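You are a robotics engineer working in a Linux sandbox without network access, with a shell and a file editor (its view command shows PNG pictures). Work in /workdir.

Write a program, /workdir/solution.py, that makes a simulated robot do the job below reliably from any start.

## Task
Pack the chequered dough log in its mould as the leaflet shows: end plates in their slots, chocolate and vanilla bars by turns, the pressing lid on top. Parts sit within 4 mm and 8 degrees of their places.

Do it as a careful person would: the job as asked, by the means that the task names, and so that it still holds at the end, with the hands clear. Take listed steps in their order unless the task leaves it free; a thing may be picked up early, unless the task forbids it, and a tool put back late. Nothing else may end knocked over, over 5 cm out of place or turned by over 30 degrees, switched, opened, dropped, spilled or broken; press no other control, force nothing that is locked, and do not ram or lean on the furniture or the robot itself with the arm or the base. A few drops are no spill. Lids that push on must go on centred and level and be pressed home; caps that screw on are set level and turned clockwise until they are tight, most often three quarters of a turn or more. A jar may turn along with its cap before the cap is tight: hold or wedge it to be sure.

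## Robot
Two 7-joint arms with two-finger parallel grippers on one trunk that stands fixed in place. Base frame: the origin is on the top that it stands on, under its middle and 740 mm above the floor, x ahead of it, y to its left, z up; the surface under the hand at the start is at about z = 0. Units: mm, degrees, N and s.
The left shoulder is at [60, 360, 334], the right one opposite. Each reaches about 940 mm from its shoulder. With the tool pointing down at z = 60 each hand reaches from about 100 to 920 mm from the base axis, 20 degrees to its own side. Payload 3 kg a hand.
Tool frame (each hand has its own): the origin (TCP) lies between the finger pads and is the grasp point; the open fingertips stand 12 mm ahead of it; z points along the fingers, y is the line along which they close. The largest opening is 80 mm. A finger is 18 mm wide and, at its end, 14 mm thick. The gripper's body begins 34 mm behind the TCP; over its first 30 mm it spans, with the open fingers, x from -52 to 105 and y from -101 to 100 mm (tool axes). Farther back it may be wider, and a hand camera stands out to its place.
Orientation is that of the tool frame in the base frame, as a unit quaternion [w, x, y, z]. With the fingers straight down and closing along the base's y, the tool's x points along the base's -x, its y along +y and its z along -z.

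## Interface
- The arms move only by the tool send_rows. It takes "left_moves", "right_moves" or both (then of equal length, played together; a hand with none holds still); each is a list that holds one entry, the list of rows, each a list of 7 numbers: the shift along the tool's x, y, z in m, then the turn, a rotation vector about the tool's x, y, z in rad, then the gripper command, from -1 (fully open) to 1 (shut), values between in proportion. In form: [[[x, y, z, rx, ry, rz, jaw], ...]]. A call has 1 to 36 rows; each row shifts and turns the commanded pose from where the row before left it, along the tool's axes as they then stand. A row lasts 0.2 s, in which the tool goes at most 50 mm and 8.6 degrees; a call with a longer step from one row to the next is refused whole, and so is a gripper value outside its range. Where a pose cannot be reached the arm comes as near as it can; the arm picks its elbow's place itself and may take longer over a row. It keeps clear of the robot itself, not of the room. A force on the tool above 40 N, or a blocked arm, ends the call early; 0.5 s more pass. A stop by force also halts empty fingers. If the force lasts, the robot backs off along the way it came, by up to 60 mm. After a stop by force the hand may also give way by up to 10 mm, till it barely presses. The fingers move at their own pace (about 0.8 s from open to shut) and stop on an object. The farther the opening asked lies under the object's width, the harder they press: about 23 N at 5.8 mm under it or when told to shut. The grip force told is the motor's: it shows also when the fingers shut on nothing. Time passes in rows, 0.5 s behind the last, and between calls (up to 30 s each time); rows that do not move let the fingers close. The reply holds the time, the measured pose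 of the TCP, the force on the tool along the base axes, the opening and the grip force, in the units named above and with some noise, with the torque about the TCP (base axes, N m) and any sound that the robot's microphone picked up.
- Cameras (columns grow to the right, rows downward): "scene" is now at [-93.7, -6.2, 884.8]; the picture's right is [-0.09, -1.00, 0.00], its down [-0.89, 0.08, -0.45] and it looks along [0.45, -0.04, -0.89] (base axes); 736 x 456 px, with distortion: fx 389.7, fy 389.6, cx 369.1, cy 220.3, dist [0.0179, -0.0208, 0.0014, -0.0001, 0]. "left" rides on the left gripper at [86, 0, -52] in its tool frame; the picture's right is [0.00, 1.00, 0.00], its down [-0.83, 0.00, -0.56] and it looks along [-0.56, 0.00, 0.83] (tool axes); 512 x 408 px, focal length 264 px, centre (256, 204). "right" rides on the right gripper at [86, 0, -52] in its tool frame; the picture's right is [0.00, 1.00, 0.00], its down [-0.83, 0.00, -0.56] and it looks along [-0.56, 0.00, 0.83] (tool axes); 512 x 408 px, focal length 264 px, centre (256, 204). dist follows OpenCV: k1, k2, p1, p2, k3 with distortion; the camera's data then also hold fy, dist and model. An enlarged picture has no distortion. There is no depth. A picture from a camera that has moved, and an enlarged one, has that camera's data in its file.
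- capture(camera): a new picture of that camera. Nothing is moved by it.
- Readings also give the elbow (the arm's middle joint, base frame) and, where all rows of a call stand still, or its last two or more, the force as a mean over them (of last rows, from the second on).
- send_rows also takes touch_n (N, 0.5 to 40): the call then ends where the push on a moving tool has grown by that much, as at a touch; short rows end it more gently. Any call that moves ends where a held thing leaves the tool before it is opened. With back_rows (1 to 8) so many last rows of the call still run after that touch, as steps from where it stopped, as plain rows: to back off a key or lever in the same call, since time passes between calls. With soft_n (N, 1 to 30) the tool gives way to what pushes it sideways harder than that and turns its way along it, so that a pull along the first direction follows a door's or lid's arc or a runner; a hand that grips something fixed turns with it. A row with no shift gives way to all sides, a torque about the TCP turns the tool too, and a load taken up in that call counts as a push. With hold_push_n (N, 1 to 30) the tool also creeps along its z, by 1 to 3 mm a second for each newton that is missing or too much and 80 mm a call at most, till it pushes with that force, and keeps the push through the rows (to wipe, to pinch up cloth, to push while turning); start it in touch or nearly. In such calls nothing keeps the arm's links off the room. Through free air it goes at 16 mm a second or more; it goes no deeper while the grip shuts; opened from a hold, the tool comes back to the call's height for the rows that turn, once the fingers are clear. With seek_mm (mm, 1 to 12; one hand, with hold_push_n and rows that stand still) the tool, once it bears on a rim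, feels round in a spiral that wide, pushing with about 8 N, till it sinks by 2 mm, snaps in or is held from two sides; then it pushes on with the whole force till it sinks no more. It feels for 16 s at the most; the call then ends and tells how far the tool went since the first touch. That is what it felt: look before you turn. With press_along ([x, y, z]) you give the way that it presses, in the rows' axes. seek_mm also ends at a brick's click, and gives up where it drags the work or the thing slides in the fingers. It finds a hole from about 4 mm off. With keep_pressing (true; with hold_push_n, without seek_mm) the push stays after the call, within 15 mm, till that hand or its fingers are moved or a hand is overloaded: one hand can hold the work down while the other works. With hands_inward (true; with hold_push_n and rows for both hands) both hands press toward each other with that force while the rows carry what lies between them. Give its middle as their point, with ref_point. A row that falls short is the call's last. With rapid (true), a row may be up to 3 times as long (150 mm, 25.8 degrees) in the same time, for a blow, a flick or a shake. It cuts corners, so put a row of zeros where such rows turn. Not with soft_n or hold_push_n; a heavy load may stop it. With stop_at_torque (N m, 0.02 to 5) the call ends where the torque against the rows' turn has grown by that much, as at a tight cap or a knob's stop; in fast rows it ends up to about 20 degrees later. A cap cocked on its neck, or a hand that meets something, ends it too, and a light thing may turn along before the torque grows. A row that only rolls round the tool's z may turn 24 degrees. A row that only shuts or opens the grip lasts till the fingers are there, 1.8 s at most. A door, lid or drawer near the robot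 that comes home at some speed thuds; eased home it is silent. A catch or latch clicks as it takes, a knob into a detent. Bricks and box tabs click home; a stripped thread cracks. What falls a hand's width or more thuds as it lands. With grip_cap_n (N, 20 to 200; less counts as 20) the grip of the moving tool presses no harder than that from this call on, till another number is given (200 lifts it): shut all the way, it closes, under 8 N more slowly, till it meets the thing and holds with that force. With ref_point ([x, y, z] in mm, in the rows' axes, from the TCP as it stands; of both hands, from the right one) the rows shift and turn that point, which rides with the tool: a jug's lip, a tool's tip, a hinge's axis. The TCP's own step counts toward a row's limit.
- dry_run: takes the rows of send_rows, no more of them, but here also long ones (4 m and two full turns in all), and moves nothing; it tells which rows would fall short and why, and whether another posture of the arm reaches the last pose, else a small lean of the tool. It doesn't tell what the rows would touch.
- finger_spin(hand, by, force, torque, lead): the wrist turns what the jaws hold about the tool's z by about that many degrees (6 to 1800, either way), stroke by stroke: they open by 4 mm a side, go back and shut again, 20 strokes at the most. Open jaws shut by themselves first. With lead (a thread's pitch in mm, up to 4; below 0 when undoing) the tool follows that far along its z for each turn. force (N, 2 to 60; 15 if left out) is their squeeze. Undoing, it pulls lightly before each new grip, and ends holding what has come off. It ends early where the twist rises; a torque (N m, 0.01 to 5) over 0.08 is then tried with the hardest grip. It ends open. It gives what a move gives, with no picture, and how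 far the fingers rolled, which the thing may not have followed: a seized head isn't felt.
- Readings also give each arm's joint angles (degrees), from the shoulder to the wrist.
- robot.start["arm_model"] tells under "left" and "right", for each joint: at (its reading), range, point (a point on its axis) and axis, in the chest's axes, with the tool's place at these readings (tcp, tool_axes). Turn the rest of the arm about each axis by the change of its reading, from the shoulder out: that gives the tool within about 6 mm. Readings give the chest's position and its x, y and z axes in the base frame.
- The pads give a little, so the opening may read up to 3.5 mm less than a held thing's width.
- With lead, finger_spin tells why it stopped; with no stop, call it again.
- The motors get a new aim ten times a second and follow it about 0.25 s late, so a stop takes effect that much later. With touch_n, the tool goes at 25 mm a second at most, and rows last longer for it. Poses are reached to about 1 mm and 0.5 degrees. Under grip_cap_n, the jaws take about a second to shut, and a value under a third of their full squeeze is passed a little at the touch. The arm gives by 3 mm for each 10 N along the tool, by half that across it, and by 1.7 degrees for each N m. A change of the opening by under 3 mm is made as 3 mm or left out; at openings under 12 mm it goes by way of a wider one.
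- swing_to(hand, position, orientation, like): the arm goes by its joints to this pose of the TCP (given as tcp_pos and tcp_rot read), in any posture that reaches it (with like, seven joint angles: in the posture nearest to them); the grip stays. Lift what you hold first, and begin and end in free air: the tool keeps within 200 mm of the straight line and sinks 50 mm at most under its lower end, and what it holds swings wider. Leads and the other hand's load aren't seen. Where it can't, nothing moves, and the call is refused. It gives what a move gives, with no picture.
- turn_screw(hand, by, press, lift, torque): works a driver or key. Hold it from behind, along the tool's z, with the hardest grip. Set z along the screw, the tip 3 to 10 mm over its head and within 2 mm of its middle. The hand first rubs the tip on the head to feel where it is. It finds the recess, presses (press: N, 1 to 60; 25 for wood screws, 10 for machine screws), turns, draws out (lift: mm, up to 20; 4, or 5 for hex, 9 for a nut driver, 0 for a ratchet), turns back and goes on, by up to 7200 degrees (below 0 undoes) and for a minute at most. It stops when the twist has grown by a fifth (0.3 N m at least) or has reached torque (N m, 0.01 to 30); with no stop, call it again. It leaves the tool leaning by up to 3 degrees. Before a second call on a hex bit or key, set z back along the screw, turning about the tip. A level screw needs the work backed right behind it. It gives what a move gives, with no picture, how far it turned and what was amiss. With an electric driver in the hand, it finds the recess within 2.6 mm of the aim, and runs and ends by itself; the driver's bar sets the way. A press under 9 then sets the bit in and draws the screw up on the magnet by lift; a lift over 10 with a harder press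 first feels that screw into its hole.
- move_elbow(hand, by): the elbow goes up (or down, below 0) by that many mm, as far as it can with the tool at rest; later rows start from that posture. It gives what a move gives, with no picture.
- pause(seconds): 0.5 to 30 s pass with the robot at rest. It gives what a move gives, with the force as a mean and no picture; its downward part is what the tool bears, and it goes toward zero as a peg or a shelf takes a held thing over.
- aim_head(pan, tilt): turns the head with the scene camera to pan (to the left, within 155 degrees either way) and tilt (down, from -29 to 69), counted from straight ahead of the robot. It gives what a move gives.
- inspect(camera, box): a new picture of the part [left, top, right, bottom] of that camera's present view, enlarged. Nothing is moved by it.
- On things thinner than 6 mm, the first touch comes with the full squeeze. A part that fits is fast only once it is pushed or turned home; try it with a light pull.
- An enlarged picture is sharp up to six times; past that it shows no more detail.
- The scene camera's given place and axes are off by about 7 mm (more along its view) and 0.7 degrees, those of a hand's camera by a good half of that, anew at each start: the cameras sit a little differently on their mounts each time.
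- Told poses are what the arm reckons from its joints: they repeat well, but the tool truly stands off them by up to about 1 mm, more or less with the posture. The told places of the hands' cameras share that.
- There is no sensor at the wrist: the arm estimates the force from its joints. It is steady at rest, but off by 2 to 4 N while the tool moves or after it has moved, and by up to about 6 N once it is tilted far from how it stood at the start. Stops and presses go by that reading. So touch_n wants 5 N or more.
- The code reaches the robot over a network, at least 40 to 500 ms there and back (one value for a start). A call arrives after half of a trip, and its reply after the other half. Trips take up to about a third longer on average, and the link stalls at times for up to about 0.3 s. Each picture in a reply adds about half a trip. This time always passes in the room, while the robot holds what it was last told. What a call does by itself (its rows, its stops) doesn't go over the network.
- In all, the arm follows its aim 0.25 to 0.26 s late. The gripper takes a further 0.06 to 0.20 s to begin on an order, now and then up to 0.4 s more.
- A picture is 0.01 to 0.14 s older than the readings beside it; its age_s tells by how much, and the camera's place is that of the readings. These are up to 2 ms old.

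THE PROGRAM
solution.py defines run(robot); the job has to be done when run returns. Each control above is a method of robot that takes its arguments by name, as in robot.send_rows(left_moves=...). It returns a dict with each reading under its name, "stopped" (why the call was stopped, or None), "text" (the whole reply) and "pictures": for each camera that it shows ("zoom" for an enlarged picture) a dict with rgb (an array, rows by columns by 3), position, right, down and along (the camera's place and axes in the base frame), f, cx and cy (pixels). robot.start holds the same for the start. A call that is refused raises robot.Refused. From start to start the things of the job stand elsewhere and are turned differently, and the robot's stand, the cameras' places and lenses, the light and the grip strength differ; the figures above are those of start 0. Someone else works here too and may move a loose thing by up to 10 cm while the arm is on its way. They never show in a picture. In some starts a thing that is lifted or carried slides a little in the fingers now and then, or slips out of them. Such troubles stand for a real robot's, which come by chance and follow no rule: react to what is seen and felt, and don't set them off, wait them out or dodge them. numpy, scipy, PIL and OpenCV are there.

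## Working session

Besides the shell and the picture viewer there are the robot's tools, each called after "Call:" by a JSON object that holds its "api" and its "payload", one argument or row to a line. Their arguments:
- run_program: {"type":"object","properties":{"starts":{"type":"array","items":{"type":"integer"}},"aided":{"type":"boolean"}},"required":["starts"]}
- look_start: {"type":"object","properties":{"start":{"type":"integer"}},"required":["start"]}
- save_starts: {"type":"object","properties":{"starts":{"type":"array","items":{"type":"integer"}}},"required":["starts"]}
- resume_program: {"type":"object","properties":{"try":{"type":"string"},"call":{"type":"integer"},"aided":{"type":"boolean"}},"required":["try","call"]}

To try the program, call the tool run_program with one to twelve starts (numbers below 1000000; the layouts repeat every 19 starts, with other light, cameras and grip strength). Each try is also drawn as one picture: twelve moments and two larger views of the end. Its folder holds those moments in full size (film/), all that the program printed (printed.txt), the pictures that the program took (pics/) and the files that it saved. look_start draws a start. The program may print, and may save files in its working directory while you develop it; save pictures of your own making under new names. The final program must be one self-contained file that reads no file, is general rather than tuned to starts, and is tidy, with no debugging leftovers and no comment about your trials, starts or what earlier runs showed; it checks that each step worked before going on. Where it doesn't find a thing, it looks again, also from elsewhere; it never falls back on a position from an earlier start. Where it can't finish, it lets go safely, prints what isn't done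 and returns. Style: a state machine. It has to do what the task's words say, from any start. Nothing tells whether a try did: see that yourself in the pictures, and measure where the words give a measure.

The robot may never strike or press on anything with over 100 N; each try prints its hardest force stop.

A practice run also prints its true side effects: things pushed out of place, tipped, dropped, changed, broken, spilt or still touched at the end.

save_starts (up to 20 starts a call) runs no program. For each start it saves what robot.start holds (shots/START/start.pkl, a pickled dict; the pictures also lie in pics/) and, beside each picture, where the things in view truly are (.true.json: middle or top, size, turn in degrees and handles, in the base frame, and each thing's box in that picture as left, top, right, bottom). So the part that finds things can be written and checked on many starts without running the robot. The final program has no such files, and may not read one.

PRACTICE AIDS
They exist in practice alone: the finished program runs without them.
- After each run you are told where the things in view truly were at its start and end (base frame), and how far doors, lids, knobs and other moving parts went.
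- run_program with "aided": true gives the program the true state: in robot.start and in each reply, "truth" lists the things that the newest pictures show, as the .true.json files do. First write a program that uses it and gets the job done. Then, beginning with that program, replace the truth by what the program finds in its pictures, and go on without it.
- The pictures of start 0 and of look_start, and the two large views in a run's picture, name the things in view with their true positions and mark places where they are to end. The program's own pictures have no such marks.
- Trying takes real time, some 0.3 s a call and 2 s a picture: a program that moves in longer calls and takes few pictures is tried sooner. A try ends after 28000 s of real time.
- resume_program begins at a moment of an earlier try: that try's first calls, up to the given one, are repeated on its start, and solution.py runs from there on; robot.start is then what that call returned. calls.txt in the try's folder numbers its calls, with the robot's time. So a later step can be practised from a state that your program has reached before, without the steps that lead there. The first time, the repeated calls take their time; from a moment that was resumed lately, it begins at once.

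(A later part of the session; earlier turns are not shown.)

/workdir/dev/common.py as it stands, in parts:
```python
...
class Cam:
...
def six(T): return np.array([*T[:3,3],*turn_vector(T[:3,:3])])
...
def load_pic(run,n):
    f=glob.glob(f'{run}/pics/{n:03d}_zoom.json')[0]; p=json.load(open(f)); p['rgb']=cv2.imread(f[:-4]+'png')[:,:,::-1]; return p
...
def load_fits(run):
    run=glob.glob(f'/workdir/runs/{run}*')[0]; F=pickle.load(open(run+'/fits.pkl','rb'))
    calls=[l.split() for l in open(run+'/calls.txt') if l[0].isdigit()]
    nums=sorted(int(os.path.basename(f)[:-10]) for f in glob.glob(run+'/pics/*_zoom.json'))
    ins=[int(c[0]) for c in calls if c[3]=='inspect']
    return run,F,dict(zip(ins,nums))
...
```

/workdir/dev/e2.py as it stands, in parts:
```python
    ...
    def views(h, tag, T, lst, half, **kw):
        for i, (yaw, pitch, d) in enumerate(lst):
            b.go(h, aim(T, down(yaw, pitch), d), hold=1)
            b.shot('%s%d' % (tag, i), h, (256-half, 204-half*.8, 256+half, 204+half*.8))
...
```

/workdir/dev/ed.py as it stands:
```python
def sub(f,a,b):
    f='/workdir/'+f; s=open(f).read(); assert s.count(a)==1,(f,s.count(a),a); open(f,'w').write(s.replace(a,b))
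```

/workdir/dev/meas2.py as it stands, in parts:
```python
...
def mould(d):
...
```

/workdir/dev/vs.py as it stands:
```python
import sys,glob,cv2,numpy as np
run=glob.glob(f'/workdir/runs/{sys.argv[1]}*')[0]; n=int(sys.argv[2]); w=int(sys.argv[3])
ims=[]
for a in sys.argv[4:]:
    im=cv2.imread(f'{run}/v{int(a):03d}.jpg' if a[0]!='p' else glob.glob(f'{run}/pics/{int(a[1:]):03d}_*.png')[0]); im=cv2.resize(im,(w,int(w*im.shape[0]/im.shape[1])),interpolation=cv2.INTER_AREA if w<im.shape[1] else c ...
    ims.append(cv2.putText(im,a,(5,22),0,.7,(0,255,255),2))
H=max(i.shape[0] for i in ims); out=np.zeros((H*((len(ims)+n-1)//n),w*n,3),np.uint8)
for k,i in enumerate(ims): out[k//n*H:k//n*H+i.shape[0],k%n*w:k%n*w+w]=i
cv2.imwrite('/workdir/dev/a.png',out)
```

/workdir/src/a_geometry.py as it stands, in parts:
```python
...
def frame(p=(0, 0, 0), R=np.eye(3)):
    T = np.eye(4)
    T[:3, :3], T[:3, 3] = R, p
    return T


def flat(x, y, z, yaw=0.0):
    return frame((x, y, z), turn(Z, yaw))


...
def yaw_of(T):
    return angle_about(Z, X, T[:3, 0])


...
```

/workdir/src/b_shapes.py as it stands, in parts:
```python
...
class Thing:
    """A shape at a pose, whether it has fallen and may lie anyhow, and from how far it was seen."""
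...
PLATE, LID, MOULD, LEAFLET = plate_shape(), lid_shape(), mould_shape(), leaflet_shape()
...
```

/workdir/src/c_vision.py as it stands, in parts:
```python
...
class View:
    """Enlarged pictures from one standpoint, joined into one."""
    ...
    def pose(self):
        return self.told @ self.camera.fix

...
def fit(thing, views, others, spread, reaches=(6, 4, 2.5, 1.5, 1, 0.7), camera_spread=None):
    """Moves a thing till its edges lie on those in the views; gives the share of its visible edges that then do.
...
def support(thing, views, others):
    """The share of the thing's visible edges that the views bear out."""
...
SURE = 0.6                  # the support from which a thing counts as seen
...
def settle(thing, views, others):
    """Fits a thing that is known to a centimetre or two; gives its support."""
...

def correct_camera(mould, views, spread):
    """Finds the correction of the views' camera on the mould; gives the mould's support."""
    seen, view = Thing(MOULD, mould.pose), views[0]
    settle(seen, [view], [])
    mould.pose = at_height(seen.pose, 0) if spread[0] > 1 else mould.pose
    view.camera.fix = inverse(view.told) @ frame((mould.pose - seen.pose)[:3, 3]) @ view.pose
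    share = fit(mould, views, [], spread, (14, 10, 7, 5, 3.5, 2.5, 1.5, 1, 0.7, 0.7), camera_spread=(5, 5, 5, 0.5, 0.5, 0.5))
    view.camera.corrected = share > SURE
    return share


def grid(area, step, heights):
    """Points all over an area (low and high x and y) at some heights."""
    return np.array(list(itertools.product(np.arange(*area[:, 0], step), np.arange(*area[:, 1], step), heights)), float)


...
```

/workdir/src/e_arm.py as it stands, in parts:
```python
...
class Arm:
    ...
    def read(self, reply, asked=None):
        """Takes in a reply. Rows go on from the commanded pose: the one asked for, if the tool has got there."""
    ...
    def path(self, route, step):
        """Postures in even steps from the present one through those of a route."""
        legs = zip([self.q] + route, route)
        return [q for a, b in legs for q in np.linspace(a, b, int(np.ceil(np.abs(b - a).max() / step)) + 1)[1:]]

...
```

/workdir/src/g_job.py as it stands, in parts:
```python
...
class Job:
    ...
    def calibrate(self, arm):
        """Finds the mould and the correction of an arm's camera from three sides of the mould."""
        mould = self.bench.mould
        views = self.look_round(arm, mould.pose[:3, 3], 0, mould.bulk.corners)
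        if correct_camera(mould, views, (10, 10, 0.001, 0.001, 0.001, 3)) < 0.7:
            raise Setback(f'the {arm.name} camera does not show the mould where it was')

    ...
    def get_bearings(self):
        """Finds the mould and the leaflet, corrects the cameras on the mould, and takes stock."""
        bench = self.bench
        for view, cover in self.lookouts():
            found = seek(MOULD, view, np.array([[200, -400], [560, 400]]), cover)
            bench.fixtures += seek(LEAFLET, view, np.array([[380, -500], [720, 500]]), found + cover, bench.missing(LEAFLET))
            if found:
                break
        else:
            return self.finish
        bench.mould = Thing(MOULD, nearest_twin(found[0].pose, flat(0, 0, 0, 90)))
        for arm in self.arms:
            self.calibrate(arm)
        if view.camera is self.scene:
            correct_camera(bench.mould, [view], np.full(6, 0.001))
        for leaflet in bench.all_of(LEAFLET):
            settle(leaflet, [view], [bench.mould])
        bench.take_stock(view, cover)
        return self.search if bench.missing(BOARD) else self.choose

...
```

```bash
cd /workdir; cat dev/common.py; ls dev; ls runs/041_start131 runs/041_start131/pics | head -40; cat dev/h7.py
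```

```text
import pickle,json,time,sys,glob,os
for f in sorted(glob.glob('/workdir/src/[a-f]_*.py')): exec(compile(open(f).read(),f,'exec'))
np.set_printoptions(precision=2,suppress=True,linewidth=200)
class Cam:
    def __init__(s): s.fix=np.eye(4); s.corrected=False
KIND={'chocolate dough bar':CHOCOLATE,'vanilla dough bar':VANILLA,'end plate':PLATE,'pressing lid':LID,'log mould':MOULD,'leaflet':LEAFLET,'dough bar board':BOARD,'mould parts board':BOARD}
def true_things(T):
    out=[]
    for t in T:
        if t['name'] not in KIND: continue
        s=KIND[t['name']]; P=flat(*t['centre'],t['yaw'])
        if s in (MOULD,BOARD): P[2,3]=0
        if s is LEAFLET: P=at_height(P,0)@flat(0,-97,0)
        th=Thing(s,P); th.tilt=t.get('tilt',0); out.append(th)
    return out
def draw(view,things,others=(),scale=1,colour=(0,255,0)):
    im=np.clip(view.rgb-8,0,255).astype('u1')[:,:,::-1].copy()
    if scale!=1: im=cv2.resize(im,None,fx=scale,fy=scale,interpolation=cv2.INTER_CUBIC)
    for t in things:
        P,N,off,c,g=view.match(t,[o for o in list(things)+list(others) if o is not t],1.0)
        at=view.pixels(carry(inverse(view.pose),P))[0]
        good=(c>FAINT)&(np.abs(off)<.3+.6*g)
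        for q,k in zip((at+.5)*scale-.5,good): cv2.circle(im,(int(q[0]*16),int(q[1]*16)),16,colour if k else (0,0,255),-1,cv2.LINE_AA,shift=4)
    return im
def six(T): return np.array([*T[:3,3],*turn_vector(T[:3,:3])])
def sheet(ims,n,name='/workdir/dev/a.png'):
    H=max(i.shape[0] for i in ims); W=max(i.shape[1] for i in ims)
    out=np.zeros((H*((len(ims)+n-1)//n),W*n,3),np.uint8)
    for k,i in enumerate(ims): out[k//n*H:k//n*H+i.shape[0],k%n*W:k%n*W+i.shape[1]]=i
    cv2.imwrite(name,out)
def load_pic(run,n):
    f=glob.glob(f'{run}/pics/{n:03d}_zoom.json')[0]; p=json.load(open(f)); p['rgb']=cv2.imread(f[:-4]+'png')[:,:,::-1]; return p
def load_view(run,ns,fix=np.eye(4)):
    c=Cam(); c.fix=fix; return View(c,[load_pic(run,n) for n in ns])
def load_fits(run):
    run=glob.glob(f'/workdir/runs/{run}*')[0]; F=pickle.load(open(run+'/fits.pkl','rb'))
    calls=[l.split() for l in open(run+'/calls.txt') if l[0].isdigit()]
    nums=sorted(int(os.path.basename(f)[:-10]) for f in glob.glob(run+'/pics/*_zoom.json'))
    ins=[int(c[0]) for c in calls if c[3]=='inspect']
    return run,F,dict(zip(ins,nums))
SH={s.name:s for s in(CHOCOLATE,VANILLA,PLATE,LID,MOULD,LEAFLET,BOARD,STAND)}
def others_of(L): return [Thing(SH.get(n) or hand_shape(17),P) for n,P in L]

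def layout(n):
    out=[]
    for k in (n%19,n%19+19):
        for cam in('scene','left','right'):
            for t in true_things(json.load(open(f'/workdir/shots/{k}/pics/000_{cam}.true.json'))['things']):
                if all(o.shape is not t.shape or apart(o.pose,t.pose)[0]>10 for o in out) and abs(t.pose[1,3])<700: out.append(t)
    return out

def use(name): exec(open(f'/workdir/dev/{name}.py').read().split('\nif __name__')[0],globals())
a.png
b.png
b1.py
b2.py
b3.py
b4.py
b5.py
c1.py
cases.pkl
common.py
debug.py
dragtest.py
drop.py
e1.py
e10.py
e11.py
e2.py
e3.py
e4.py
e5.py
e6.py
e7.py
e8.py
e9.py
ed.py
endhold.py
fit_ml0.png
fit_ml1.png
fit_ml2.png
fit_ml3.png
fit_ml4.png
fit_mr0.png
fit_mr1.png
fit_mr2.png
fit_mr3.png
fit_mr4.png
fit_mr5.png
fit_mr6.png
h0.py
h1.py
h10.py
h11.py
h2.py
h3.py
h4.py
h5.py
h6.py
h7.py
h8.py
h9.py
k1.py
k2.py
k3.py
k4.py
keep.py
kin.py
l1.py
l2.py
l3.py
l4.py
l5.py
l6.py
lg.sh
lib0.py
lp.sh
m0.png
m1.png
m2.png
meas.py
meas2.py
o1.out
o2.out
o3.out
only.py
p1.py
p10.py
p11.py
p12.py
p13.py
p13_bar.out
p13_bar2.out
p13_lid.out
p14.py
p15.py
p16.py
p2.out
p2.py
p2a.out
p2b.out
p3.py
p4.py
p5.py
p6.py
p7.py
p8.py
p8_0.out
p9.py
q1.py
q2.py
r1.py
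rect.py
refit.py
s0.py
s1.py
s2.py
s3.py
s4.py
solution_038.py
src_021
survey.py
swingtest.py
t1.py
tile.py
top.py
u0.py
u1.py
u1_0.pkl
u1_1.pkl
u2.py
u3.py
v1.py
v2.py
vs.py
w0.py
w1.py
w1_0.pkl
w1_1.pkl
w2.py
w2_0.pkl
w2_1.pkl
w3.py
w4.py
w5.py
runs/041_start131:
calls.txt
film
film.png
fits.pkl
log.txt
pics
printed.txt
solution.py
v010.jpg
v015.jpg
v026.jpg
v038.jpg
v043.jpg
v054.jpg
v066.jpg
v071.jpg
v082.jpg
v093.jpg
v096.jpg
v103.jpg
v106.jpg
v115.jpg
v124.jpg
v127.jpg
v134.jpg
v137.jpg
v146.jpg
v157.jpg
v162.jpg
v165.jpg
v172.jpg
v175.jpg
v184.jpg
v192.jpg
v195.jpg
v202.jpg
v205.jpg
v214.jpg
v221.jpg
exec(open('/workdir/dev/common.py').read())
D=[]
for r in sorted(glob.glob('runs/040_*')+glob.glob('runs/038_*')):
    run,F,ix=load_fits(os.path.basename(r))
    for f in F:
        if f[2]=='pressing lid' and f[1]=='settle_held':
            end='040' in r; v=load_view(run,[ix[f[0]]],f[5]); H=f[6][0][1]
            D.append((r[-3:],f[0],end,v,Thing(hand_shape(60 if end else 18),H),f[3],f[4]))
def trial(shape,lead,show=True):
    for r,n,end,v,hand,first,last in D:
        g=inverse(first)@hand.pose
        if end:   # the lid sat square in the fingers in all of these, but for the last grip of 117
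            if r=='117' and n>700: continue
            first=hand.pose@inverse(frame((0,*g[1:3,3]*(0,0)+(0,10)))@flat(0,0,0,90*np.sign(-g[0,1]*-1)*-1 if 0 else angle_about(Z,Y,g[:3,1]))@DOWNWARD)
        t=Thing(shape,first); s=settle_held(t,v,hand)
        print(r,n,'end' if end else 'side',f'{s:.2f}',six(inverse(first)@t.pose))
if __name__=='__main__':
    np.set_printoptions(precision=1)
    LID.creases=sys.argv[1]=='1'; trial(LID,0)
```

```bash
cd /workdir; export OMP_NUM_THREADS=1 OPENBLAS_NUM_THREADS=1; cp src/c_vision.py dev/c_vision_041.py
cat > dev/c2.py <<'EOF'
exec(open('/workdir/dev/common.py').read())
old_correct=correct_camera
def new_correct(mould, views, free):
    rows, shifts, first = [], [], mould.pose
    for view in views:
        mould.pose = first
        weight = 1 if settle(mould, [view], []) > SURE else 0.1
        rows.append(weight * np.hstack([np.eye(3)[:, :2] * free, -view.pose[:3, :3]]))
        shifts.append(weight * (mould.pose - first)[:3, 3])
    shift = np.linalg.lstsq(np.vstack(rows), np.concatenate(shifts), rcond=None)[0]
    mould.pose = flat(*(first[:2, 3] + shift[:2]), 0, yaw_of(mould.pose if free else first))
    camera = views[0].camera
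    camera.fix = camera.fix @ frame(shift[2:])
    spread = (10, 10, 0.001, 0.001, 0.001, 3) if free else np.full(6, 0.001)
    share = fit(mould, views, [], spread, (10, 7, 5, 3.5, 2.5, 1.5, 1, 0.7, 0.7), camera_spread=(5, 5, 5, 0.5, 0.5, 0.5))
    camera.corrected = share > SURE
    return share
rng=np.random.default_rng(1)
res=[]
for r in sorted(glob.glob('runs/041_*')+glob.glob('runs/040_*'))[int(sys.argv[1])::2]:
    run,F,ix=load_fits(os.path.basename(r))
    C=[f for f in F if f[1]=='correct_camera'][:2]
    ins=sorted(ix)
    for f in C:
        k=ins.index(f[0]); 
        for trial in range(3):
            e=rng.normal(size=3)*4*(trial>0)
            out=[]
            for fn in (lambda m,v:old_correct(m,v,(10,10,.001,.001,.001,3)),lambda m,v:new_correct(m,v,True)):
                cam=Cam(); V=[View(cam,[load_pic(run,ix[n])]) for n in ins[k:k+3]]
                for v in V: v.told=v.told@frame(e)
                m=Thing(MOULD,f[3]); t=time.time(); s=fn(m,V)
                out.append((s,six(frame(e)@cam.fix),m.pose[:2,3],time.time()-t))
            print(r[-3:],f[0],e.round(0),*[f'| {s:.2f} {x.round(1)} {p.round(1)} {t:.1f}s' for s,x,p,t in out],flush=True)
EOF
(python dev/c2.py 0 > dev/o1.out & python dev/c2.py 1 > dev/o2.out; wait); cat dev/o1.out dev/o2.out | awk -F'|' '{split($2,a," ");split($3,b," "); n++; if(a[1]<0.8)x++; if(b[1]<0.8)y++; if (a[1]<0.8||b[1]<0.8) print} END{print n,x,y}' | cut -c1-200; head -6 dev/o1.out
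```

```text
116 14 [-11.  -8.  -1.] | 0.57 [-7.6 -9.2 -1.5 -0.2  0.1 -0.1] [360.1 -42.3] 1.6s | 0.93 [ 0.3 -0.6  3.7 -0.   0.2 -0.2] [370.  -50.4] 2.5s
116 25 [ 8. -4. -2.] | 0.60 [ 8.1 10.2 -8.5  0.2 -0.3 -0.3] [377.1 -43.2] 1.2s | 0.91 [  1.4   2.8 -13.2   0.1  -0.4  -0. ] [368.8 -50.2] 1.9s
116 25 [8. 3. 3.] | 0.52 [ 8.1  9.7 -8.5  0.1 -0.3 -0.3] [377.  -56.9] 1.2s | 0.91 [  1.4   2.8 -13.2   0.1  -0.4  -0. ] [368.8 -50.2] 1.9s
122 14 [ 4. -1. -6.] | 0.46 [ 2.8 -4.6 -2.5 -0.4  0.1  0.1] [377.  -40.7] 1.4s | 0.90 [-5.7  0.8  2.  -0.6 -0.   0.2] [369.6 -49.8] 2.0s
132 26 [-7.  3. -2.] | 0.55 [-6.2  4.6 -3.6  0.4 -0.3  0. ] [365.2 -57.3] 1.8s | 0.92 [-0.4 -3.  -8.2  0.   0.2 -0.6] [371.2 -49.1] 2.2s
132 26 [-5.  3.  5.] | 0.53 [-1.4  4.1 -3.3  0.1 -0.2 -0.1] [370.2 -57.5] 1.2s | 0.92 [-0.4 -3.  -8.2  0.   0.2 -0.6] [371.2 -49.1] 2.2s
115 14 [-5.  4.  2.] | 0.55 [-3.6  7.1  0.6  0.5 -0.3 -0.2] [363.7 -57.9] 1.2s | 0.92 [ 3.5 -0.1 -3.7  0.2 -0.1 -0.3] [370.  -49.8] 2.1s
117 13 [-11.  -8.  -1.] | 0.58 [-7.9 -9.8 -0.3  0.1  0.1  0. ] [ 358.9 -140. ] 1.6s | 0.90 [ 1.1 -0.4  5.7  0.1  0.2 -0. ] [ 370.1 -149.4] 2.9s
117 24 [ 8. -4. -2.] | 0.50 [ 7.3 -5.1 -3.5 -0.1 -0.4 -0.3] [ 378.9 -144.6] 1.2s | 0.90 [-1.8 -3.1 -2.2  0.  -0.4 -0.2] [ 370.1 -148. ] 2.2s
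117 24 [8. 3. 3.] | 0.54 [ 7.7  6.2  4.1  0.  -0.4 -0.3] [ 381.2 -157.1] 1.3s | 0.90 [-1.8 -3.1 -2.1  0.  -0.4 -0.2] [ 370.1 -148. ] 2.4s
127 26 [  6.  -6. -10.] | 0.46 [ 5.3 -5.8 -5.3  0.1 -0.  -0. ] [373.3  61.6] 1.8s | 0.91 [-0.2  3.5  1.2  0.  -0.   0.2] [370.2  49.2] 2.7s
131 26 [-0. -0.  0.] | 0.51 [ 0.1  0.6 -1.9 -0.2 -0.1 -0. ] [379.8  52.2] 1.7s | 0.93 [-8.4  1.7 -1.2 -0.2 -0.1  0.1] [371.7  49.5] 2.7s
131 26 [-0.  4. -1.] | 0.50 [-1.4  1.8 -1.8 -0.  -0.2  0. ] [378.3  51.8] 1.9s | 0.93 [-8.4  1.7 -1.2 -0.2 -0.1  0.1] [371.7  49.5] 2.8s
120 13 
114 14 [0. 0. 0.] | 0.92 [-0.1 -5.1 -0.2 -0.  -0.1 -0.1] [369.7  50.4] 1.9s | 0.92 [-0.1 -5.1 -0.2 -0.  -0.1 -0.1] [369.7  50.4] 2.8s
114 14 [-5.  4.  2.] | 0.92 [-0.3 -5.1 -0.2 -0.  -0.  -0.2] [369.7  50.4] 1.8s | 0.92 [-0.3 -5.1 -0.2 -0.  -0.  -0.2] [369.7  50.4] 2.9s
114 14 [-2.  2.  1.] | 0.92 [-0.2 -5.1 -0.2 -0.  -0.1 -0.1] [369.7  50.4] 1.7s | 0.92 [-0.2 -5.1 -0.2 -0.  -0.1 -0.1] [369.7  50.4] 2.7s
114 25 [0. 0. 0.] | 0.92 [-2.7 -0.5 -4.8 -0.2  0.4  0.1] [370.4  50.8] 1.8s | 0.92 [-2.7 -0.5 -4.8 -0.2  0.4  0.1] [370.4  50.8] 2.6s
114 25 [-3. -1. -2.] | 0.92 [-2.8 -0.5 -4.8 -0.2  0.4  0.1] [370.4  50.8] 1.8s | 0.92 [-2.7 -0.6 -4.8 -0.2  0.4  0.1] [370.4  50.8] 2.9s
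114 25 [ 2.  0. -1.] | 0.92 [-2.6 -0.6 -4.8 -0.2  0.3  0.2] [370.4  50.8] 1.8s | 0.92 [-2.6 -0.6 -4.8 -0.2  0.3  0.1] [370.4  50.8] 2.7s
```

```bash
cd /workdir; python - <<'EOF'
exec(open('dev/ed.py').read())
s=open('src/c_vision.py').read()
a=s.index('def correct_camera'); b=s.index('def grid(')
s=s[:a]+'''def correct_camera(mould, views, fixed):
    """Finds the correction of the views' camera on the mould, and that one's place unless it is fixed; gives the support."""
    camera, first, rows, shifts = views[0].camera, mould.pose, [], []
    for view in views:
        mould.pose = first
        weight = 1 if settle(mould, [view], []) > SURE else 0.1
        rows.append(weight * np.hstack([np.eye(3)[:, :2] * (not fixed), -view.pose[:3, :3]]))
        shifts.append(weight * (mould.pose - first)[:3, 3])
    shift = np.linalg.lstsq(np.vstack(rows), np.concatenate(shifts), rcond=None)[0]
    mould.pose = flat(*(first[:2, 3] + shift[:2]), 0, yaw_of(first if fixed else mould.pose))
    camera.fix = camera.fix @ frame(shift[2:])
    spread = [0.001] * 6 if fixed else (10, 10, 0.001, 0.001, 0.001, 3)
    share = fit(mould, views, [], spread, (10, 7, 5, 3.5, 2.5, 1.5, 1, 0.7, 0.7), camera_spread=(5, 5, 5, 0.5, 0.5, 0.5))
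    camera.corrected = share > SURE
    return share


'''+s[b:]
open('src/c_vision.py','w').write(s)
sub('src/g_job.py',"correct_camera(mould, views, (10, 10, 0.001, 0.001, 0.001, 3))","correct_camera(mould, views, fixed=False)")
sub('src/g_job.py',"correct_camera(bench.mould, [view], np.full(6, 0.001))","correct_camera(bench.mould, [view], fixed=True)")
EOF
echo == 122; grep -n "" runs/041_start122/log.txt | grep -B14 -A6 "has slipped" | cut -c1-200
```

```text
== 122
507:   v395 fit board 0.36 at [370.2 224.4  -0. ] moved [ 1.5  0.8  0.   0.   0.  -0.1] err [ 13.2 528.4 -12. ] 2.2 tilt 0.0/0  
508:   v395 fit board 1.00 at [ 356.8 -304.4   -0. ] moved [ 1.1  3.5  0.   0.  -0.   0. ] err [ -0.2  -0.4 -12. ] 0.4 tilt 0.0/0  
509:   dry every row is in reach
510:close_in #396 t=545 cpu=105 pressing lid
511:   #397 r to [ 432.2 -259.7   81.9] off [-0.9 -0.2 -0.8] [-0.2  0.1 -0.2] F [0.5, -1.3, -0.8] w 28.0 0.2
512:   v398 settle pressing lid 0.97 at [ 431.6 -260.    27.8] moved [ 0.6  0.4 -0.1 -0.   0.  -0.1] err [-1.4  0.  -0.2] 0.3 tilt 0.0/0  
513:   dry every row is in reach
514:grasp #399 t=547 cpu=105 pressing lid
515:   #400 r to [ 431.6 -260.    60.8] off [-0.7  0.  -0.5] [-0.1 -0.  -0.1] F [1.4, -0.4, -1.8] w 28.0 0.3
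516:   #401 r to [ 431.6 -260.    36.8] off [-1.1 -0.7 -0. ] [-0.1 -0.  -0.1] F [1.6, -0.4, 0.7] w 28.0 0.1
517:   #402 r to [ 431.3 -260.2   36.8] off [-0.6 -0.2  0.2] [-0.1 -0.  -0. ] F [1.9, -0.5, 1.0] w 17.6 42.2
518:   #403 r to [ 430.6 -260.6   56.8] off [-0.4 -0.4 -0.3] [-0.  -0.1  0. ] F [1.2, 0.8, -2.1] w 17.0 42.4
519:   #404 r to [ 430.6 -260.6  149. ] off [ 0.  -0.6  0.4] [-0.  -0.  -0.1] F [0.6, -0.2, -3.1] w 16.8 41.7
520:   v405 settle_held pressing lid 0.52 at [ 428.2 -261.3  140.8] moved [ 3.   1.4  0.8 -0.7 -2.2 -0.5] err [-3.8 -0.3 19.8] -0.3 tilt 2.4/0  
521:  !! Setback('the pressing lid has slipped')
522:recover #405 t=554 cpu=106 pressing lid
523:   #406 r to [ 430.3 -261.   200. ] off [-0.1  0.4  0. ] [0.  0.  0.1] F [0.7, -1.0, -3.2] w 16.8 41.4
524:put_back #406 t=557 cpu=106 pressing lid
525:   #407 r to [ 430.6 -260.6  149. ] off [0.6 0.  0.1] [-0. -0.  0.] F [0.0, -1.0, -1.0] w 16.8 42.1
526:   #408 r to [ 430.6 -260.6   61.8] off [-0.4  0.3 -0.2] [-0. -0.  0.] F [0.5, -0.1, -1.4] w 16.8 42.0
527:   STOPPED send_rows stopped in row 1 (right hand): the force on the tool changed by as much as was asked; the commanded pose now lies on the row's line, as far along as the tool got
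--
554:   #433 r to [ 431.6 -261.1   81.8] off [-0.2  0.4 -0.2] [-0.1  0.4 -0.2] F [-1.3, -0.1, -1.7] w 28.0 0.0
555:   v434 settle pressing lid 0.96 at [ 432.3 -261.2   28.1] moved [-0.8 -0.1  0.3  0.1 -0.1  0.1] err [ 0.3 -0.2  0.1] 0.1 tilt 0.2/0  
556:   dry every row is in reach
557:grasp #435 t=597 cpu=118 pressing lid
558:   #436 r to [ 432.4 -261.2   61.1] off [-0.5 -0.3 -0.6] [-0.1  0.1  0.2] F [1.2, 0.2, -0.2] w 28.0 0.1
559:   #437 r to [ 432.3 -261.2   37.1] off [-0.2  0.1 -0.3] [0.1 0.  0.2] F [0.7, 0.3, 0.6] w 28.0 0.1
560:   #438 r to [ 432.2 -261.1   37. ] off [-0.2  0.2 -0.1] [0.  0.  0.2] F [0.6, 0.1, 0.6] w 17.6 42.3
561:   #439 r to [ 432.1 -261.1   56.8] off [-0.2  0.1 -0.1] [-0.1  0.  -0.1] F [1.1, -0.3, -1.9] w 18.2 0.4
562:   #440 r to [ 432.1 -261.1  148.9] off [ 0.1  0.1 -0. ] [-0.1  0.   0. ] F [1.8, -1.2, -2.8] w 16.8 42.4
563:   v441 settle_held pressing lid 0.65 at [ 434.6 -261.8  127.5] moved [ -2.5   0.3 -12.7  -0.5 -14.7   0.1] err [ 2.6 -0.8  7.5] 0.2 tilt 14.9/0  
564:bring #441 t=604 cpu=119 pressing lid
565:   #442 r to [369.2 -57.8 160. ] off [ 0.4 -0.1  0. ] [ 0.   0.2 -0.2] F [0.8, -1.3, -2.6] w 16.8 42.4
566:   #443 r to [369.2 -57.8 146. ] off [-0.1  0.4  0. ] [ 0.1  0.2 -0.3] F [-0.5, -0.7, -3.6] w 16.8 41.8
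567:   v444 settle_held pressing lid 0.51 at [369.3 -49.5 125.1] moved [ 0.4 -0.3 -0.8  0.1  0.7  0.3] err [0.3 0.5 7.1] -0.1 tilt 0.8/14  
568:  !! Setback('the pressing lid has slipped')
569:recover #444 t=610 cpu=121 pressing lid
570:   #445 r to [368.8 -63.6 200. ] off [ 0.3 -0.9  0.2] [0. 0. 0.] F [-0.2, -0.3, -2.6] w 16.8 42.1
571:put_back #445 t=614 cpu=121 pressing lid
572:   #446 r to [ 432.1 -261.1  176.5] off [ 0.7  0.7 -0.2] [-0.2 -0.2  0.5] F [0.2, 1.5, -2.1] w 16.8 41.9
573:   #447 r to [ 432.1 -261.1   61.8] off [0.2 0.5 0. ] [ 0.1 -0.1 -0.1] F [1.3, 0.1, -1.7] w 16.8 41.9
574:   STOPPED send_rows stopped in row 1 (right hand): the force on the tool changed by as much as was asked; the commanded pose now lies on the row's line, as far along as the tool got
```

```bash
cd /workdir; python dev/vs.py 041_start122 3 512 405 441 444; grep -n "" runs/041_start122/log.txt | sed -n 574,640p | grep "settle_held\|^[0-9]*:[a-z]" | cut -c1-200
```

```text
579:choose #451 t=628 cpu=121 pressing lid
580:revisit #451 t=628 cpu=121 pressing lid
582:check #456 t=637 cpu=121 pressing lid
627:choose #460 t=639 cpu=204 pressing lid
628:search #460 t=639 cpu=204 pressing lid
632:choose #469 t=675 cpu=209 pressing lid
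634:approach #469 t=675 cpu=209 pressing lid
```

View /workdir/dev/a.png

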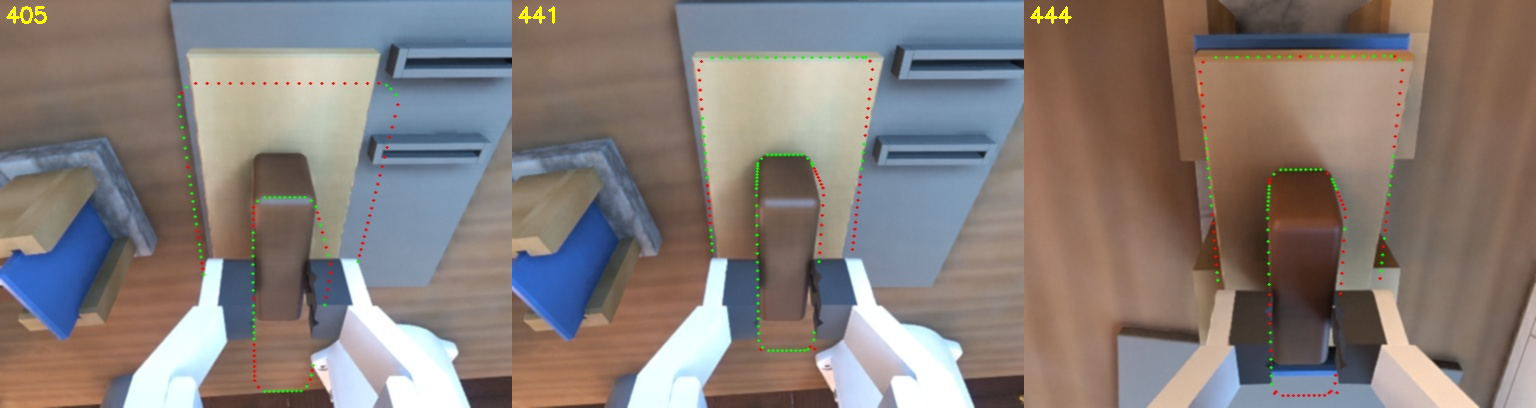

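```bash
cd /workdir; grep -n "" runs/041_start122/log.txt | sed -n '574,700p' | cut -c1-170 | awk 'NR<12 || NR>50'; cat src/b_shapes.py | sed -n '60,164p'
```

```text
574:   STOPPED send_rows stopped in row 1 (right hand): the force on the tool changed by as much as was asked; the commanded pose now lies on the row's line, as far along
575:   #448 r to [ 432.1 -261.1   37.8] off [ 0.7  0.8 18.8] [ 0.2 -0.1 -0. ] F [0.4, 0.0, 0.4] w 16.8 42.3
576:   #449 r to [ 432.8 -260.3   56.6] off [ 0.   0.1 -0.1] [0. 0. 0.] F [0.4, -0.1, -0.4] w 27.8 0.0
577:   #450 r to [ 432.8 -260.2   81.6] off [-0.2 -0.6  0. ] [-0.  -0.1 -0.1] F [0.4, 0.7, -0.8] w 27.8 0.0
578:   #451 r to [ 432.8 -260.4  152. ] off [ 0.2 -0.   0. ] [-0.2  0.4 -0.1] F [0.7, 0.5, -2.4] w 27.8 0.1
579:choose #451 t=628 cpu=121 pressing lid
580:revisit #451 t=628 cpu=121 pressing lid
581:   #456 swing right [-31. -32.  75. 149.  43.  49. 101.] off 1.1
582:check #456 t=637 cpu=121 pressing lid
583:   #457 r to [369.7 -79.7 200. ] off [-0.2  0.7 -0.1] [-0.3  0.  -0. ] F [1.0, -0.2, -1.8] w 27.8 0.1
584:   #459 r to [309.7 -79.6 200. ] off [ 0.2  0.3 -0.1] [-0.2 -0.1 -0. ] F [2.5, -1.2, -1.0] w 27.8 0.0
624:   v460 settle pressing lid 0.39 at [339.9 -93.3 109.9] moved [  6.2  10.   -0.1 -18.2   1.    8.8] err [-93.1 166.7  81.9] 57.5 tilt 18.2/0  
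625:   v460 settle pressing lid 0.27 at [412.   -5.3 111.9] moved [-0.8  1.5  1.9 24.3 29.  -5.5] err [-21.  254.7  83.9] 50.0 tilt 37.9/0  
626:   v460 settle pressing lid 0.38 at [288.1 -79.7  32.4] moved [-14.8  24.7 -77.6  -3.8   9.2   2.3] err [-144.9  180.3    4.4] -19.0 tilt 10.0/0  
627:choose #460 t=639 cpu=204 pressing lid
628:search #460 t=639 cpu=204 pressing lid
629:   v469 fit board 0.86 at [371.5 221.6  -0. ] moved [ 0.  -0.1 -0.   0.  -0.   0. ]   
630:   v469 fit board 0.75 at [ 358.3 -306.4   -0. ] moved [-1.4 -1.8 -0.   0.   0.  -0.1]   
631:   v469 settle pressing lid 0.90 at [ 431.7 -261.2   28. ] moved [-6.4  3.2 -0.   0.1  0.   1.2] err [-1.3 -1.2 -0. ] 0.2 tilt 0.1/0  
632:choose #469 t=675 cpu=209 pressing lid
633:   plan right [ 431.7 -261.2   28. ] cost 8 [ 0.  0. 10.  0.  0. 90.] 70 0
634:approach #469 t=675 cpu=209 pressing lid
635:   #471 swing right [-59. -38.  72. 147.  45.  56.  79.] off 2.0
636:   #472 r to [ 470.9 -267.1  228.2] off [ 0.  -0.1 -0.1] [0. 0. 0.] F [0.3, -0.1, -1.2] w 0.0 32.4
637:   #473 r to [ 470.9 -267.2  228.2] off [ 0.  -0.1 -0.2] [0. 0. 0.] F [0.2, 0.0, -1.1] w 70.4 0.0
638:   v474 settle pressing lid 0.78 at [ 432.8 -260.4   27.9] moved [-0.9 -1.  -0.   0.1 -0.   0.4] err [-0.2 -0.4 -0.1] 0.6 tilt 0.2/0  
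639:   v474 fit board 0.00 at [371.5 221.6  -0. ] moved [0. 0. 0. 0. 0. 0.] err [ 14.5 525.6 -12. ] 2.1 tilt 0.0/0  
640:   v474 fit board 0.93 at [ 356.6 -305.6   -0. ] moved [ 0.5  1.8  0.   0.  -0.   0.1] err [ -0.4  -1.6 -12. ] 0.4 tilt 0.0/0  
641:   dry every row is in reach
642:close_in #475 t=687 cpu=210 pressing lid
643:   #476 r to [ 432.8 -260.2   82.9] off [ 0.5 -1.2  0.2] [-0.2  0.2 -0.1] F [1.0, 0.3, 1.0] w 70.4 0.1
644:   v477 settle pressing lid 0.82 at [ 433.1 -260.1   27.9] moved [-0.3 -0.4 -0.  -0.1 -0.1 -0.2] err [ 0.1 -0.1 -0.1] 0.3 tilt 0.1/0  
645:   dry every row is in reach
646:grasp #478 t=689 cpu=211 pressing lid
647:   #479 r to [ 433.2 -260.    61.9] off [ 0.6 -0.4  0.4] [-0.4  0.1  0.2] F [1.5, -0.1, -0.3] w 70.4 0.0
648:   #480 r to [ 433.1 -260.1   37.9] off [ 0.3 -0.4  0.1] [0.1 0.1 0.2] F [1.7, -0.1, -0.6] w 70.4 0.0
649:   #481 r to [ 433.2 -260.2   37.9] off [ 0.2 -0.3  0.2] [0.1 0.  0.2] F [1.7, -0.3, -0.5] w 59.6 42.0
650:   #482 r to [ 433.5 -260.4   58. ] off [-0.2  0.  -0.6] [0. 0. 0.] F [0.2, 0.0, -3.3] w 59.6 41.3
651:   #483 r to [ 433.5 -260.4  150.3] off [-0.7 -0.6 -0.2] [ 0.   0.2 -0. ] F [0.9, 0.4, -2.0] w 59.6 42.2
652:   v484 settle_held pressing lid 0.80 at [ 433.4 -259.8  140.4] moved [-0.6 -0.9  0.5 -0.4  0.2 -0. ] err [0.4 1.2 0.4] 0.3 tilt 0.3/0  
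653:bring #484 t=697 cpu=212 pressing lid
654:   #485 r to [370.7 -50.1 149.6] off [0.8 0.1 0.5] [-0.  -0.  -0.2] F [2.8, -0.4, -1.6] w 59.6 41.9
655:   #486 r to [370.7 -50.1 135.6] off [ 0.1  0.2 -0.3] [-0.  -0.   0.1] F [1.2, -1.2, 0.9] w 59.6 42.2
656:   v487 settle_held pressing lid 0.94 at [369.5 -49.8 125.6] moved [-0.2 -0.1 -0.1 -0.3 -0.2 -0.1] err [-0.5  0.2  0.6] -0.0 tilt 0.3/0  
657:   v487 fit mould 0.97 at [369.7 -49.7  -0.6] moved [ 0.3 -0.1 -0.6 -0.   0.  -0. ] err [-0.3  0.3 -0.6] -0.1 tilt 0.0/0  
658:lower #487 t=703 cpu=212 pressing lid
659:   #488 r to [370.9 -50.1 135.6] off [-0.5 -0.4  0.5] [-0.2 -0.4  0.2] F [1.7, -1.2, -0.8] w 59.6 41.8
660:   #489 r to [370.9 -50.1 115.1] off [0.3 0.3 0.1] [-0.2 -0.4  0.2] F [2.3, -0.2, -1.0] w 59.6 42.0
661:   #490 r to [370.9 -50.1 114.1] off [ 0.1  0.3 -0.1] [0.3 0.2 0.1] F [2.5, -0.9, -1.3] w 59.6 42.1
662:   #491 r to [370.9 -50.1 102.1] off [-0.1  0.1  0. ] [0.2 0.2 0.2] F [1.3, -0.7, -0.5] w 59.6 42.3
663:   #492 r to [370.8 -50.1 102.1] off [-0.1 -0.   0. ] [ 0.3 -0.3  0. ] F [0.9, -0.9, -0.6] w 69.6 0.1
664:   #493 r to [370.8 -50.1 127.1] off [-0.1 -0.4 -0.2] [ 0.1 -0.2  0. ] F [0.4, 0.5, -3.3] w 69.6 0.1
665:   #494 r to [370.8 -50.2 152. ] off [-0.  -0.3 -1.1] [ 0.2 -0.1  0. ] F [-0.1, -0.2, -2.6] w 69.6 0.1
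666:check #494 t=710 cpu=212 pressing lid
667:   #495 r to [399.7 -49.5 200. ] off [-0.2  0.1  0.6] [-0.2 -0.1  0. ] F [0.3, 0.4, -2.1] w 69.6 0.0
668:   #497 r to [339.7 -49.4 200. ] off [0.  0.2 0.4] [0.  0.  0.1] F [0.7, 1.5, -1.5] w 69.6 0.0
669:   v496 fit mould 0.91 at [369.7 -50.   -0.1] moved [-0.3  0.  -0.1 -0.  -0.  -0. ] err [-0.3  0.  -0.1] -0.1 tilt 0.0/0  
670:   v496 best_fit pressing lid 0.75 at [370.8 -50.   91.6] moved [-0.1 -1.1 -0.3 -0.7 -0.3  0.2] err [-0.2 -0.  -0.4] 0.1 tilt 0.7/0  
671:choose #498 t=713 cpu=213 pressing lid
672:choose #498 t=713 cpu=213 pressing lid
673:finish #498 t=713 cpu=213 pressing lid
    def bulk(self):
        return self.shape.bulk.at(self.pose)

    def hides(self, points, eye, skin):
        """Which of the points this thing, grown by skin, hides from an eye."""
        local, origin = carry(inverse(self.pose), points), carry(inverse(self.pose), eye)
        hidden = np.zeros(len(points), bool)
        for faces in self.shape.faces:
            start = local @ faces[:, :3].T + faces[:, 3] - skin
            rate = (origin - local) @ faces[:, :3].T
            meet = -start / np.where(np.abs(rate) < 1e-9, 1e-9, rate)
            hidden |= np.where(rate < 0, meet, 0).max(1).clip(0) < np.where(rate < 0, 1, meet).min(1).clip(None, 1)
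        return hidden


BAR_LENGTH, BAR_SIDE = 120.0, 18.0
FLOOR, RIM = 20.0, 86.0                      # the mould's floor and the tops of its posts
WALL, SLOT, GAP = 28.0, 64.5, 24.0           # from its middle to the walls, the slots and the posts' inner ends
LANE = 18.7                                  # from its middle to that of a side bar
PLATE_HEIGHT, LID_HEIGHT = 82.0, 36.0
PLATE_TOP, BOARD_TOP = FLOOR + PLATE_HEIGHT, 10.0


def bar_shape(name, tint, width=BAR_SIDE):
    span = [(-size / 2, size / 2) for size in (BAR_LENGTH, width, BAR_SIDE)]
    return Shape(name, [block(*span, bevel=1.5)], [span], tint=tint)


def plate_shape():
    h = PLATE_HEIGHT / 2
    span = (-32.5, 32.5), (-2.5, 2.5), (-h, h)
    solid = np.concatenate([block(*span[:2], (2.5 - h, h - 2.5)), block((-31.3, 31.3), (-1.3, 1.3), span[2])])
    return Shape('end plate', [solid], [span], tint=(-0.5, 0, 0.5))


def lid_shape():
    h = LID_HEIGHT / 2
    slab, handle = ((-60.5, 60.5), (-27, 27), (-h, 10 - h)), ((-30, 30), (-9, 9), (10.2 - h, h))
    rounded = block(*handle[:2], (6 - h, h), bevel=2.5).clip((-99, -99, 10.2 - h))
    return Shape('pressing lid', [block(*slab, bevel=2.0), rounded], [slab, handle],
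                 outline=[block(*slab[:2], (9 - h, 10 - h)), block(*handle)])


def mould_shape():
    base = (-90, 90), (-55, 55), (0, FLOOR)
    solids, bulk = [block(*base)], [base]
    for a, b in itertools.product(SIGNS, repeat=2):
        for ends, face in (((GAP, SLOT - 3), WALL), ((SLOT - 3, SLOT + 3), WALL + 5), ((SLOT + 3, 80), WALL)):
            section = (face, FLOOR + 0.2), (face, RIM - 3), (face + 2, RIM), (44, RIM), (44, FLOOR + 0.2)
            solids.append(np.array([(a * x, b * y, z) for x in ends for y, z in section], float))
        bulk.append((sorted((a * GAP, a * 80)), sorted((b * WALL, b * 44)), (FLOOR, RIM)))
    return Shape('mould', solids, bulk, outline=[block(*span) for span in bulk], creases=True, spacing=4.0)


def board_shape():
    span = (-110, 110), (-130, 130), (0, BOARD_TOP)
    return Shape('board', [block(*span, bevel=2.0)], [span], tint=(-1.5, 0, 1.5), spacing=5.0)


def stand_shape():
    cheeks = [((-40, 40), sides, (0, 14)) for sides in ((-10, -3), (3, 10))]
    return Shape('stand', [block(*span) for span in cheeks], cheeks)


def upper_arm_shape():
    """A parked arm from its shoulder to its elbow."""
    shoulder, elbow = ((-60, 60), (-120, 120), (-60, 60)), ((-290, -160), (-120, 120), (160, 290))
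    return Shape('upper arm', [np.concatenate([block(*span, bevel=35) for span in (shoulder, elbow)])], [shoulder], spacing=50.0)


def leaflet_shape():
    """A leaning sheet, with the middle of its lower edge as origin and its back to y."""
    lean, span = frame(R=turn(X, -29.8)), ((-210, 210), (0, 3), (0, 304.5))
    sheet = carry(lean, block(*span))
    shape = Shape('leaflet', [sheet], [((-210, 210), (130, 193), (0, 240))], outline=[sheet], creases=True, spacing=6.0)
    shape.bulk += Boxes.spanning(span).at(lean)
    return shape


@functools.cache
def hand_shape(opening):
    """The gripper in its tool frame; of its solids only the fingers show in its camera."""
    fingers = [((-10.5, 10.5), sorted((s * opening / 2, s * (opening / 2 + thickness))), along)
               for s in SIGNS for thickness, along in ((14, (-5, 12)), (26, (-34, -5)))]
    body = [((-20, 20), (-103, 103), (-50, -34)), ((-25, 25), (-104, 104), (-105, -50)), ((-32, 32), (-70, 70), (-105, -50)),
            ((-52, -30), (-16, 16), (-80, -44)), ((-45, 45), (-45, 45), (-200, -105))]
    camera = [((30, 85), (-24, 24), (-95, -59)), ((85, 105), (-24, 24), (-95, -47))]
    return Shape('hand', [block(*span) for span in fingers], fingers + body + camera)


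def stands_of(part):
    """An end plate that is upright on the bench has a stand; other parts have none."""
    return [Thing(STAND, raised(levelled(part.pose), -PLATE.height))] if part.shape is PLATE and not part.tumbled else []


def bulk_of(things):
    return sum((thing.bulk for thing in things), Boxes())


CHOCOLATE, VANILLA = bar_shape('chocolate bar', (1.2, -1.5, 0)), bar_shape('vanilla bar', (-0.6, 1.8, -0.7))
PLATE, LID, MOULD, LEAFLET = plate_shape(), lid_shape(), mould_shape(), leaflet_shape()
BOARD, STAND, UPPER_ARM = board_shape(), stand_shape(), upper_arm_shape()
FIXTURES = MOULD, LEAFLET, BOARD
HUES = {CHOCOLATE: (0.15, -0.07), VANILLA: (-0.05, 0.1)}     # as they differ from the hue of the mould's posts
SQUEEZED = {bar: bar_shape(bar.name, bar.tint, 17.25) for bar in (CHOCOLATE, VANILLA)}     # dough gives between the fingers
```

```bash
cd /workdir; echo == 126; grep -n "" runs/041_start126/log.txt | grep -B22 -A22 -m1 "!! Setback('stopped" | cut -c1-190; echo == 129;  grep -n "^[a-z]\|plan \|!!\|STOPPED\|REFUSED" runs/041_start129/log.txt | grep "!!\|STOP\|plan.*\(Push\|Drag\)\|search\|put_back" | cut -c1-150
```

```text
== 126
== 129
47:search #28 t=51 cpu=48 end plate 1
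410:   plan right [242.6 400.4  19. ] cost 8 Drag [353.2 382.1  19.    0.   -0.  155.1] 0 (0, 0) 35.0
427:   STOPPED send_rows stopped in row 15 (right hand): the force on the tool changed by as much as was asked; the commanded pose now lies on the row
516:   plan right [189.1 243.8  18.1] cost 16 Push [170.1 176.4  18.1   5.9  -7.2  74.2] -90 [-25.  -0.  -0.] -4.0
538:   plan right [177.1 188.5  13.4] cost 3 Drag [145.1  93.7  13.4   2.2  -3.3  71.3] 0 (0, 0) 35.0
```

```bash
cd /workdir; cat src/d_bench.py
```

```text
# ---------------------------------------------------------------- the bench

class Setback(Exception):
    """A step didn't work out."""


class Place:
    """Where a part belongs and, once it is packed, where it was seen to sit; both in the mould's frame."""

    def __init__(self, name, shape, pose):
        self.name, self.shape, self.pose, self.sits = name, shape, pose, None


def leaflet_order():
    """The places in the leaflet's order: end plates, three layers of three bars by turns, the lid."""
    plates = [Place(f'end plate {k + 1}', PLATE, flat(side * SLOT, 0, FLOOR + PLATE_HEIGHT / 2, 90)) for k, side in enumerate((1, -1))]
    bars = [Place(f'bar {k % 3 + 1} of layer {k // 3 + 1}', (CHOCOLATE, VANILLA)[k % 2],
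                  flat(0, (k % 3 - 1) * LANE, FLOOR + (k // 3 + 0.5) * BAR_SIDE)) for k in range(9)]
    return plates + bars + [Place('pressing lid', LID, flat(0, 0, FLOOR + 3 * BAR_SIDE + LID_HEIGHT / 2))]


def around(point, reach):
    """The area within reach of a point, as low and high x and y."""
    return np.asarray(point)[:2] + np.outer(SIGNS, np.broadcast_to(reach, 2))


class Bench:
    """What is known to stand on the table."""

    AREA = np.array([[120, -680], [650, 680]])
    BEYOND = Boxes.spanning(((350, 900), (-1200, 1200), (0, 1200)),     # the wall and other people's things, from the mould
                            *[((-300, 400), sorted((side * near, side * 1200)), (0, top))
                              for side in SIGNS for near, top in ((540, 70), (650, 280))])

    def __init__(self):
        self.mould, self.fixtures, self.loose, self.places = None, [], [], leaflet_order()
        self.tried = collections.Counter()     # how often each place, and each manner of getting at a part, was tried

    def open_places(self):
        return [place for place in self.places if place.sits is None]

    def things(self, but=None):
        packed = [Thing(place.shape, self.mould.pose @ place.sits) for place in self.places if place.sits is not None]
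        return [thing for thing in [self.mould, *self.fixtures, *self.loose, *packed] if thing not in (but, None)]

    def all_of(self, shape):
        return [thing for thing in self.fixtures + self.loose if thing.shape is shape]

    def bulk(self, but=None):
        beyond = self.BEYOND.at(frame(self.mould.pose[:3, 3])) if self.mould else Boxes()
        return bulk_of(self.things(but)) + TABLE + beyond

    def missing(self, shape):
        wanted = {LEAFLET: 1, BOARD: 2}.get(shape) or sum(place.shape is shape for place in self.open_places())
        return wanted - len(self.all_of(shape))

    def shortfall(self):
        return len(self.open_places()) - len(self.loose)

    def in_mould(self, part):
        return part.bulk.gap(Boxes.spanning(((-SLOT, SLOT), (-WALL, WALL), (FLOOR, 200))).at(self.mould.pose)) < 0

    def take(self, part):
        """Notes that a part is gone from where it lay; an end plate leaves its stand behind."""
        self.loose.remove(part)
        self.fixtures += [] if self.in_mould(part) else stands_of(part)

    def take_stock(self, view, cover, area=AREA):
        """Brings the things that a view shows up to date, and seeks the missing ones in it."""
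        for board in self.all_of(BOARD):
            known = board.pose
            if fit(board, [view], self.things(board) + cover, (3, 3, 0.01, 0.01, 0.01, 0.5), (7, 4, 2.5, 1.5)) < 0.5:
                board.pose = known
        self.fixtures += seek(BOARD, view, around(self.mould.pose[:3, 3], (120, 400)), self.things() + cover, self.missing(BOARD))
        for part in list(self.loose):
            self.review(part, view, self.things(part) + cover)
        for shape in [PLATE] * (not self.tried) + [VANILLA, CHOCOLATE, LID]:     # a plate that turns up later may stand on any edge
            self.loose += seek(shape, view, area, self.things() + cover, self.missing(shape))

    def patch_of(self, shape, view, cover, searched):
        """The spot where most of a shape's colour shows that no known thing accounts for, away from spots already searched."""
        spots = grid(self.AREA, 6, [25])
        spots = spots[np.abs(spots[:, 1] - self.mould.pose[1, 3]) < 520]
        for spot in searched:
            spots = spots[np.linalg.norm(spots - spot, axis=1) > 60]
        return spots[view.glow(shape, spots, [thing for thing in self.things() + cover if thing.shape not in (MOULD, BOARD)], 4).argmax()]

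    def review(self, part, view, others):
        """Keeps the best pose known of a loose part, or forgets a part that is plainly gone."""
        distance, seen = apart(view.pose, part.pose)[0], Thing(part.shape, part.pose, part.tumbled)
        if not view.shows(part.bulk.corners).all() or not stands_free(part, view, others, 100):
            return
        if distance > 0.7 * part.seen_from and support(part, [view], others) > SURE:
            return
        if sighting(seen, view, others) > 0:
            if distance < 1.5 * part.seen_from or max(apart(seen.pose, part.pose)) > 12:
                part.pose, part.seen_from = seen.pose, distance
        elif view.likeness(part.shape, part.pose[None], 5)[0] < 0.6:
            self.take(part)

    def review_mould(self, views):
        """Finds the part that is next in turn, if it sits in its place or lies elsewhere in the mould or on it."""
        place, area = self.open_places()[0], around(self.mould.pose[:3, 3], 100)
        self.loose = [part for part in self.loose if not self.in_mould(part)]
        best, others = Thing(place.shape, self.aim(place)), self.things()
        share = best_fit(best, views, others, [(best.pose @ frame((x, 0, 0)), (0.7, 2, 0.5, 0.5, 0.5, 2)) for x in (0, -1.5, 1.5)])
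        if place.shape in HUES:     # deep in the mould, the hue tells more than the edges
            share = max(share, 0.7) * self.has_hue(best, views)
        levels = FLOOR + BAR_SIDE * np.arange(5) if place.shape is not PLATE else ()
        for view, level in itertools.product(views, levels):
            for stray in seek(place.shape, view, area, others, int(share < 0.75), level):
                again = best_fit(stray, views, others, [(stray.pose, FREE)])
                if again > share + 0.1 and (place.shape not in HUES or self.has_hue(stray, views)):
                    best, share = stray, again
        self.loose += [best] * int(share > 0.65)

    def has_hue(self, bar, views):
        """Whether views of the mould show a bar's own hue where its top would be."""
        top = carry(bar.pose, grid(around((0, 0), (50, 4.5)), 4, [BAR_SIDE / 2 + 0.3]))
        posts = carry(self.mould.pose, [(a * x, b * 37, RIM) for a in SIGNS for b in SIGNS for x in range(30, 55, 4)])
        return np.linalg.norm(hue(views, top, self.things()) - hue(views, posts, []) - HUES[bar.shape]) < 0.125

    def ledge(self, place):
        """Where a plate can be laid across the posts beside its empty slot, to be taken anew."""
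        return self.mould.pose @ frame((0.8 * place.pose[0, 3], 0, RIM + 2.5), turn(X, 90.0))

    def aim(self, place):
        """The pose to give a part at its place: a bar shares what its neighbour has left of the layer's width."""
        pose, k = place.pose.copy(), self.places.index(place)
        if place.shape in (CHOCOLATE, VANILLA) and pose[1, 3] > -1:
            edge = Thing(place.shape, self.places[k - 1].sits).bulk.corners[:, 1].max()
            pose[1, 3] = edge + BAR_SIDE / 2 + 0.3 if pose[1, 3] < 1 else min((edge + WALL) / 2, WALL - BAR_SIDE / 2)
        return self.mould.pose @ pose

    def fits(self, place, part):
        """Whether a part was seen from near to sit in a place."""
        distance, angle = apart(nearest_twin(self.mould.pose @ place.pose, part.pose), part.pose)
        return distance < 3.2 and angle < 5 and part.seen_from < 350
```

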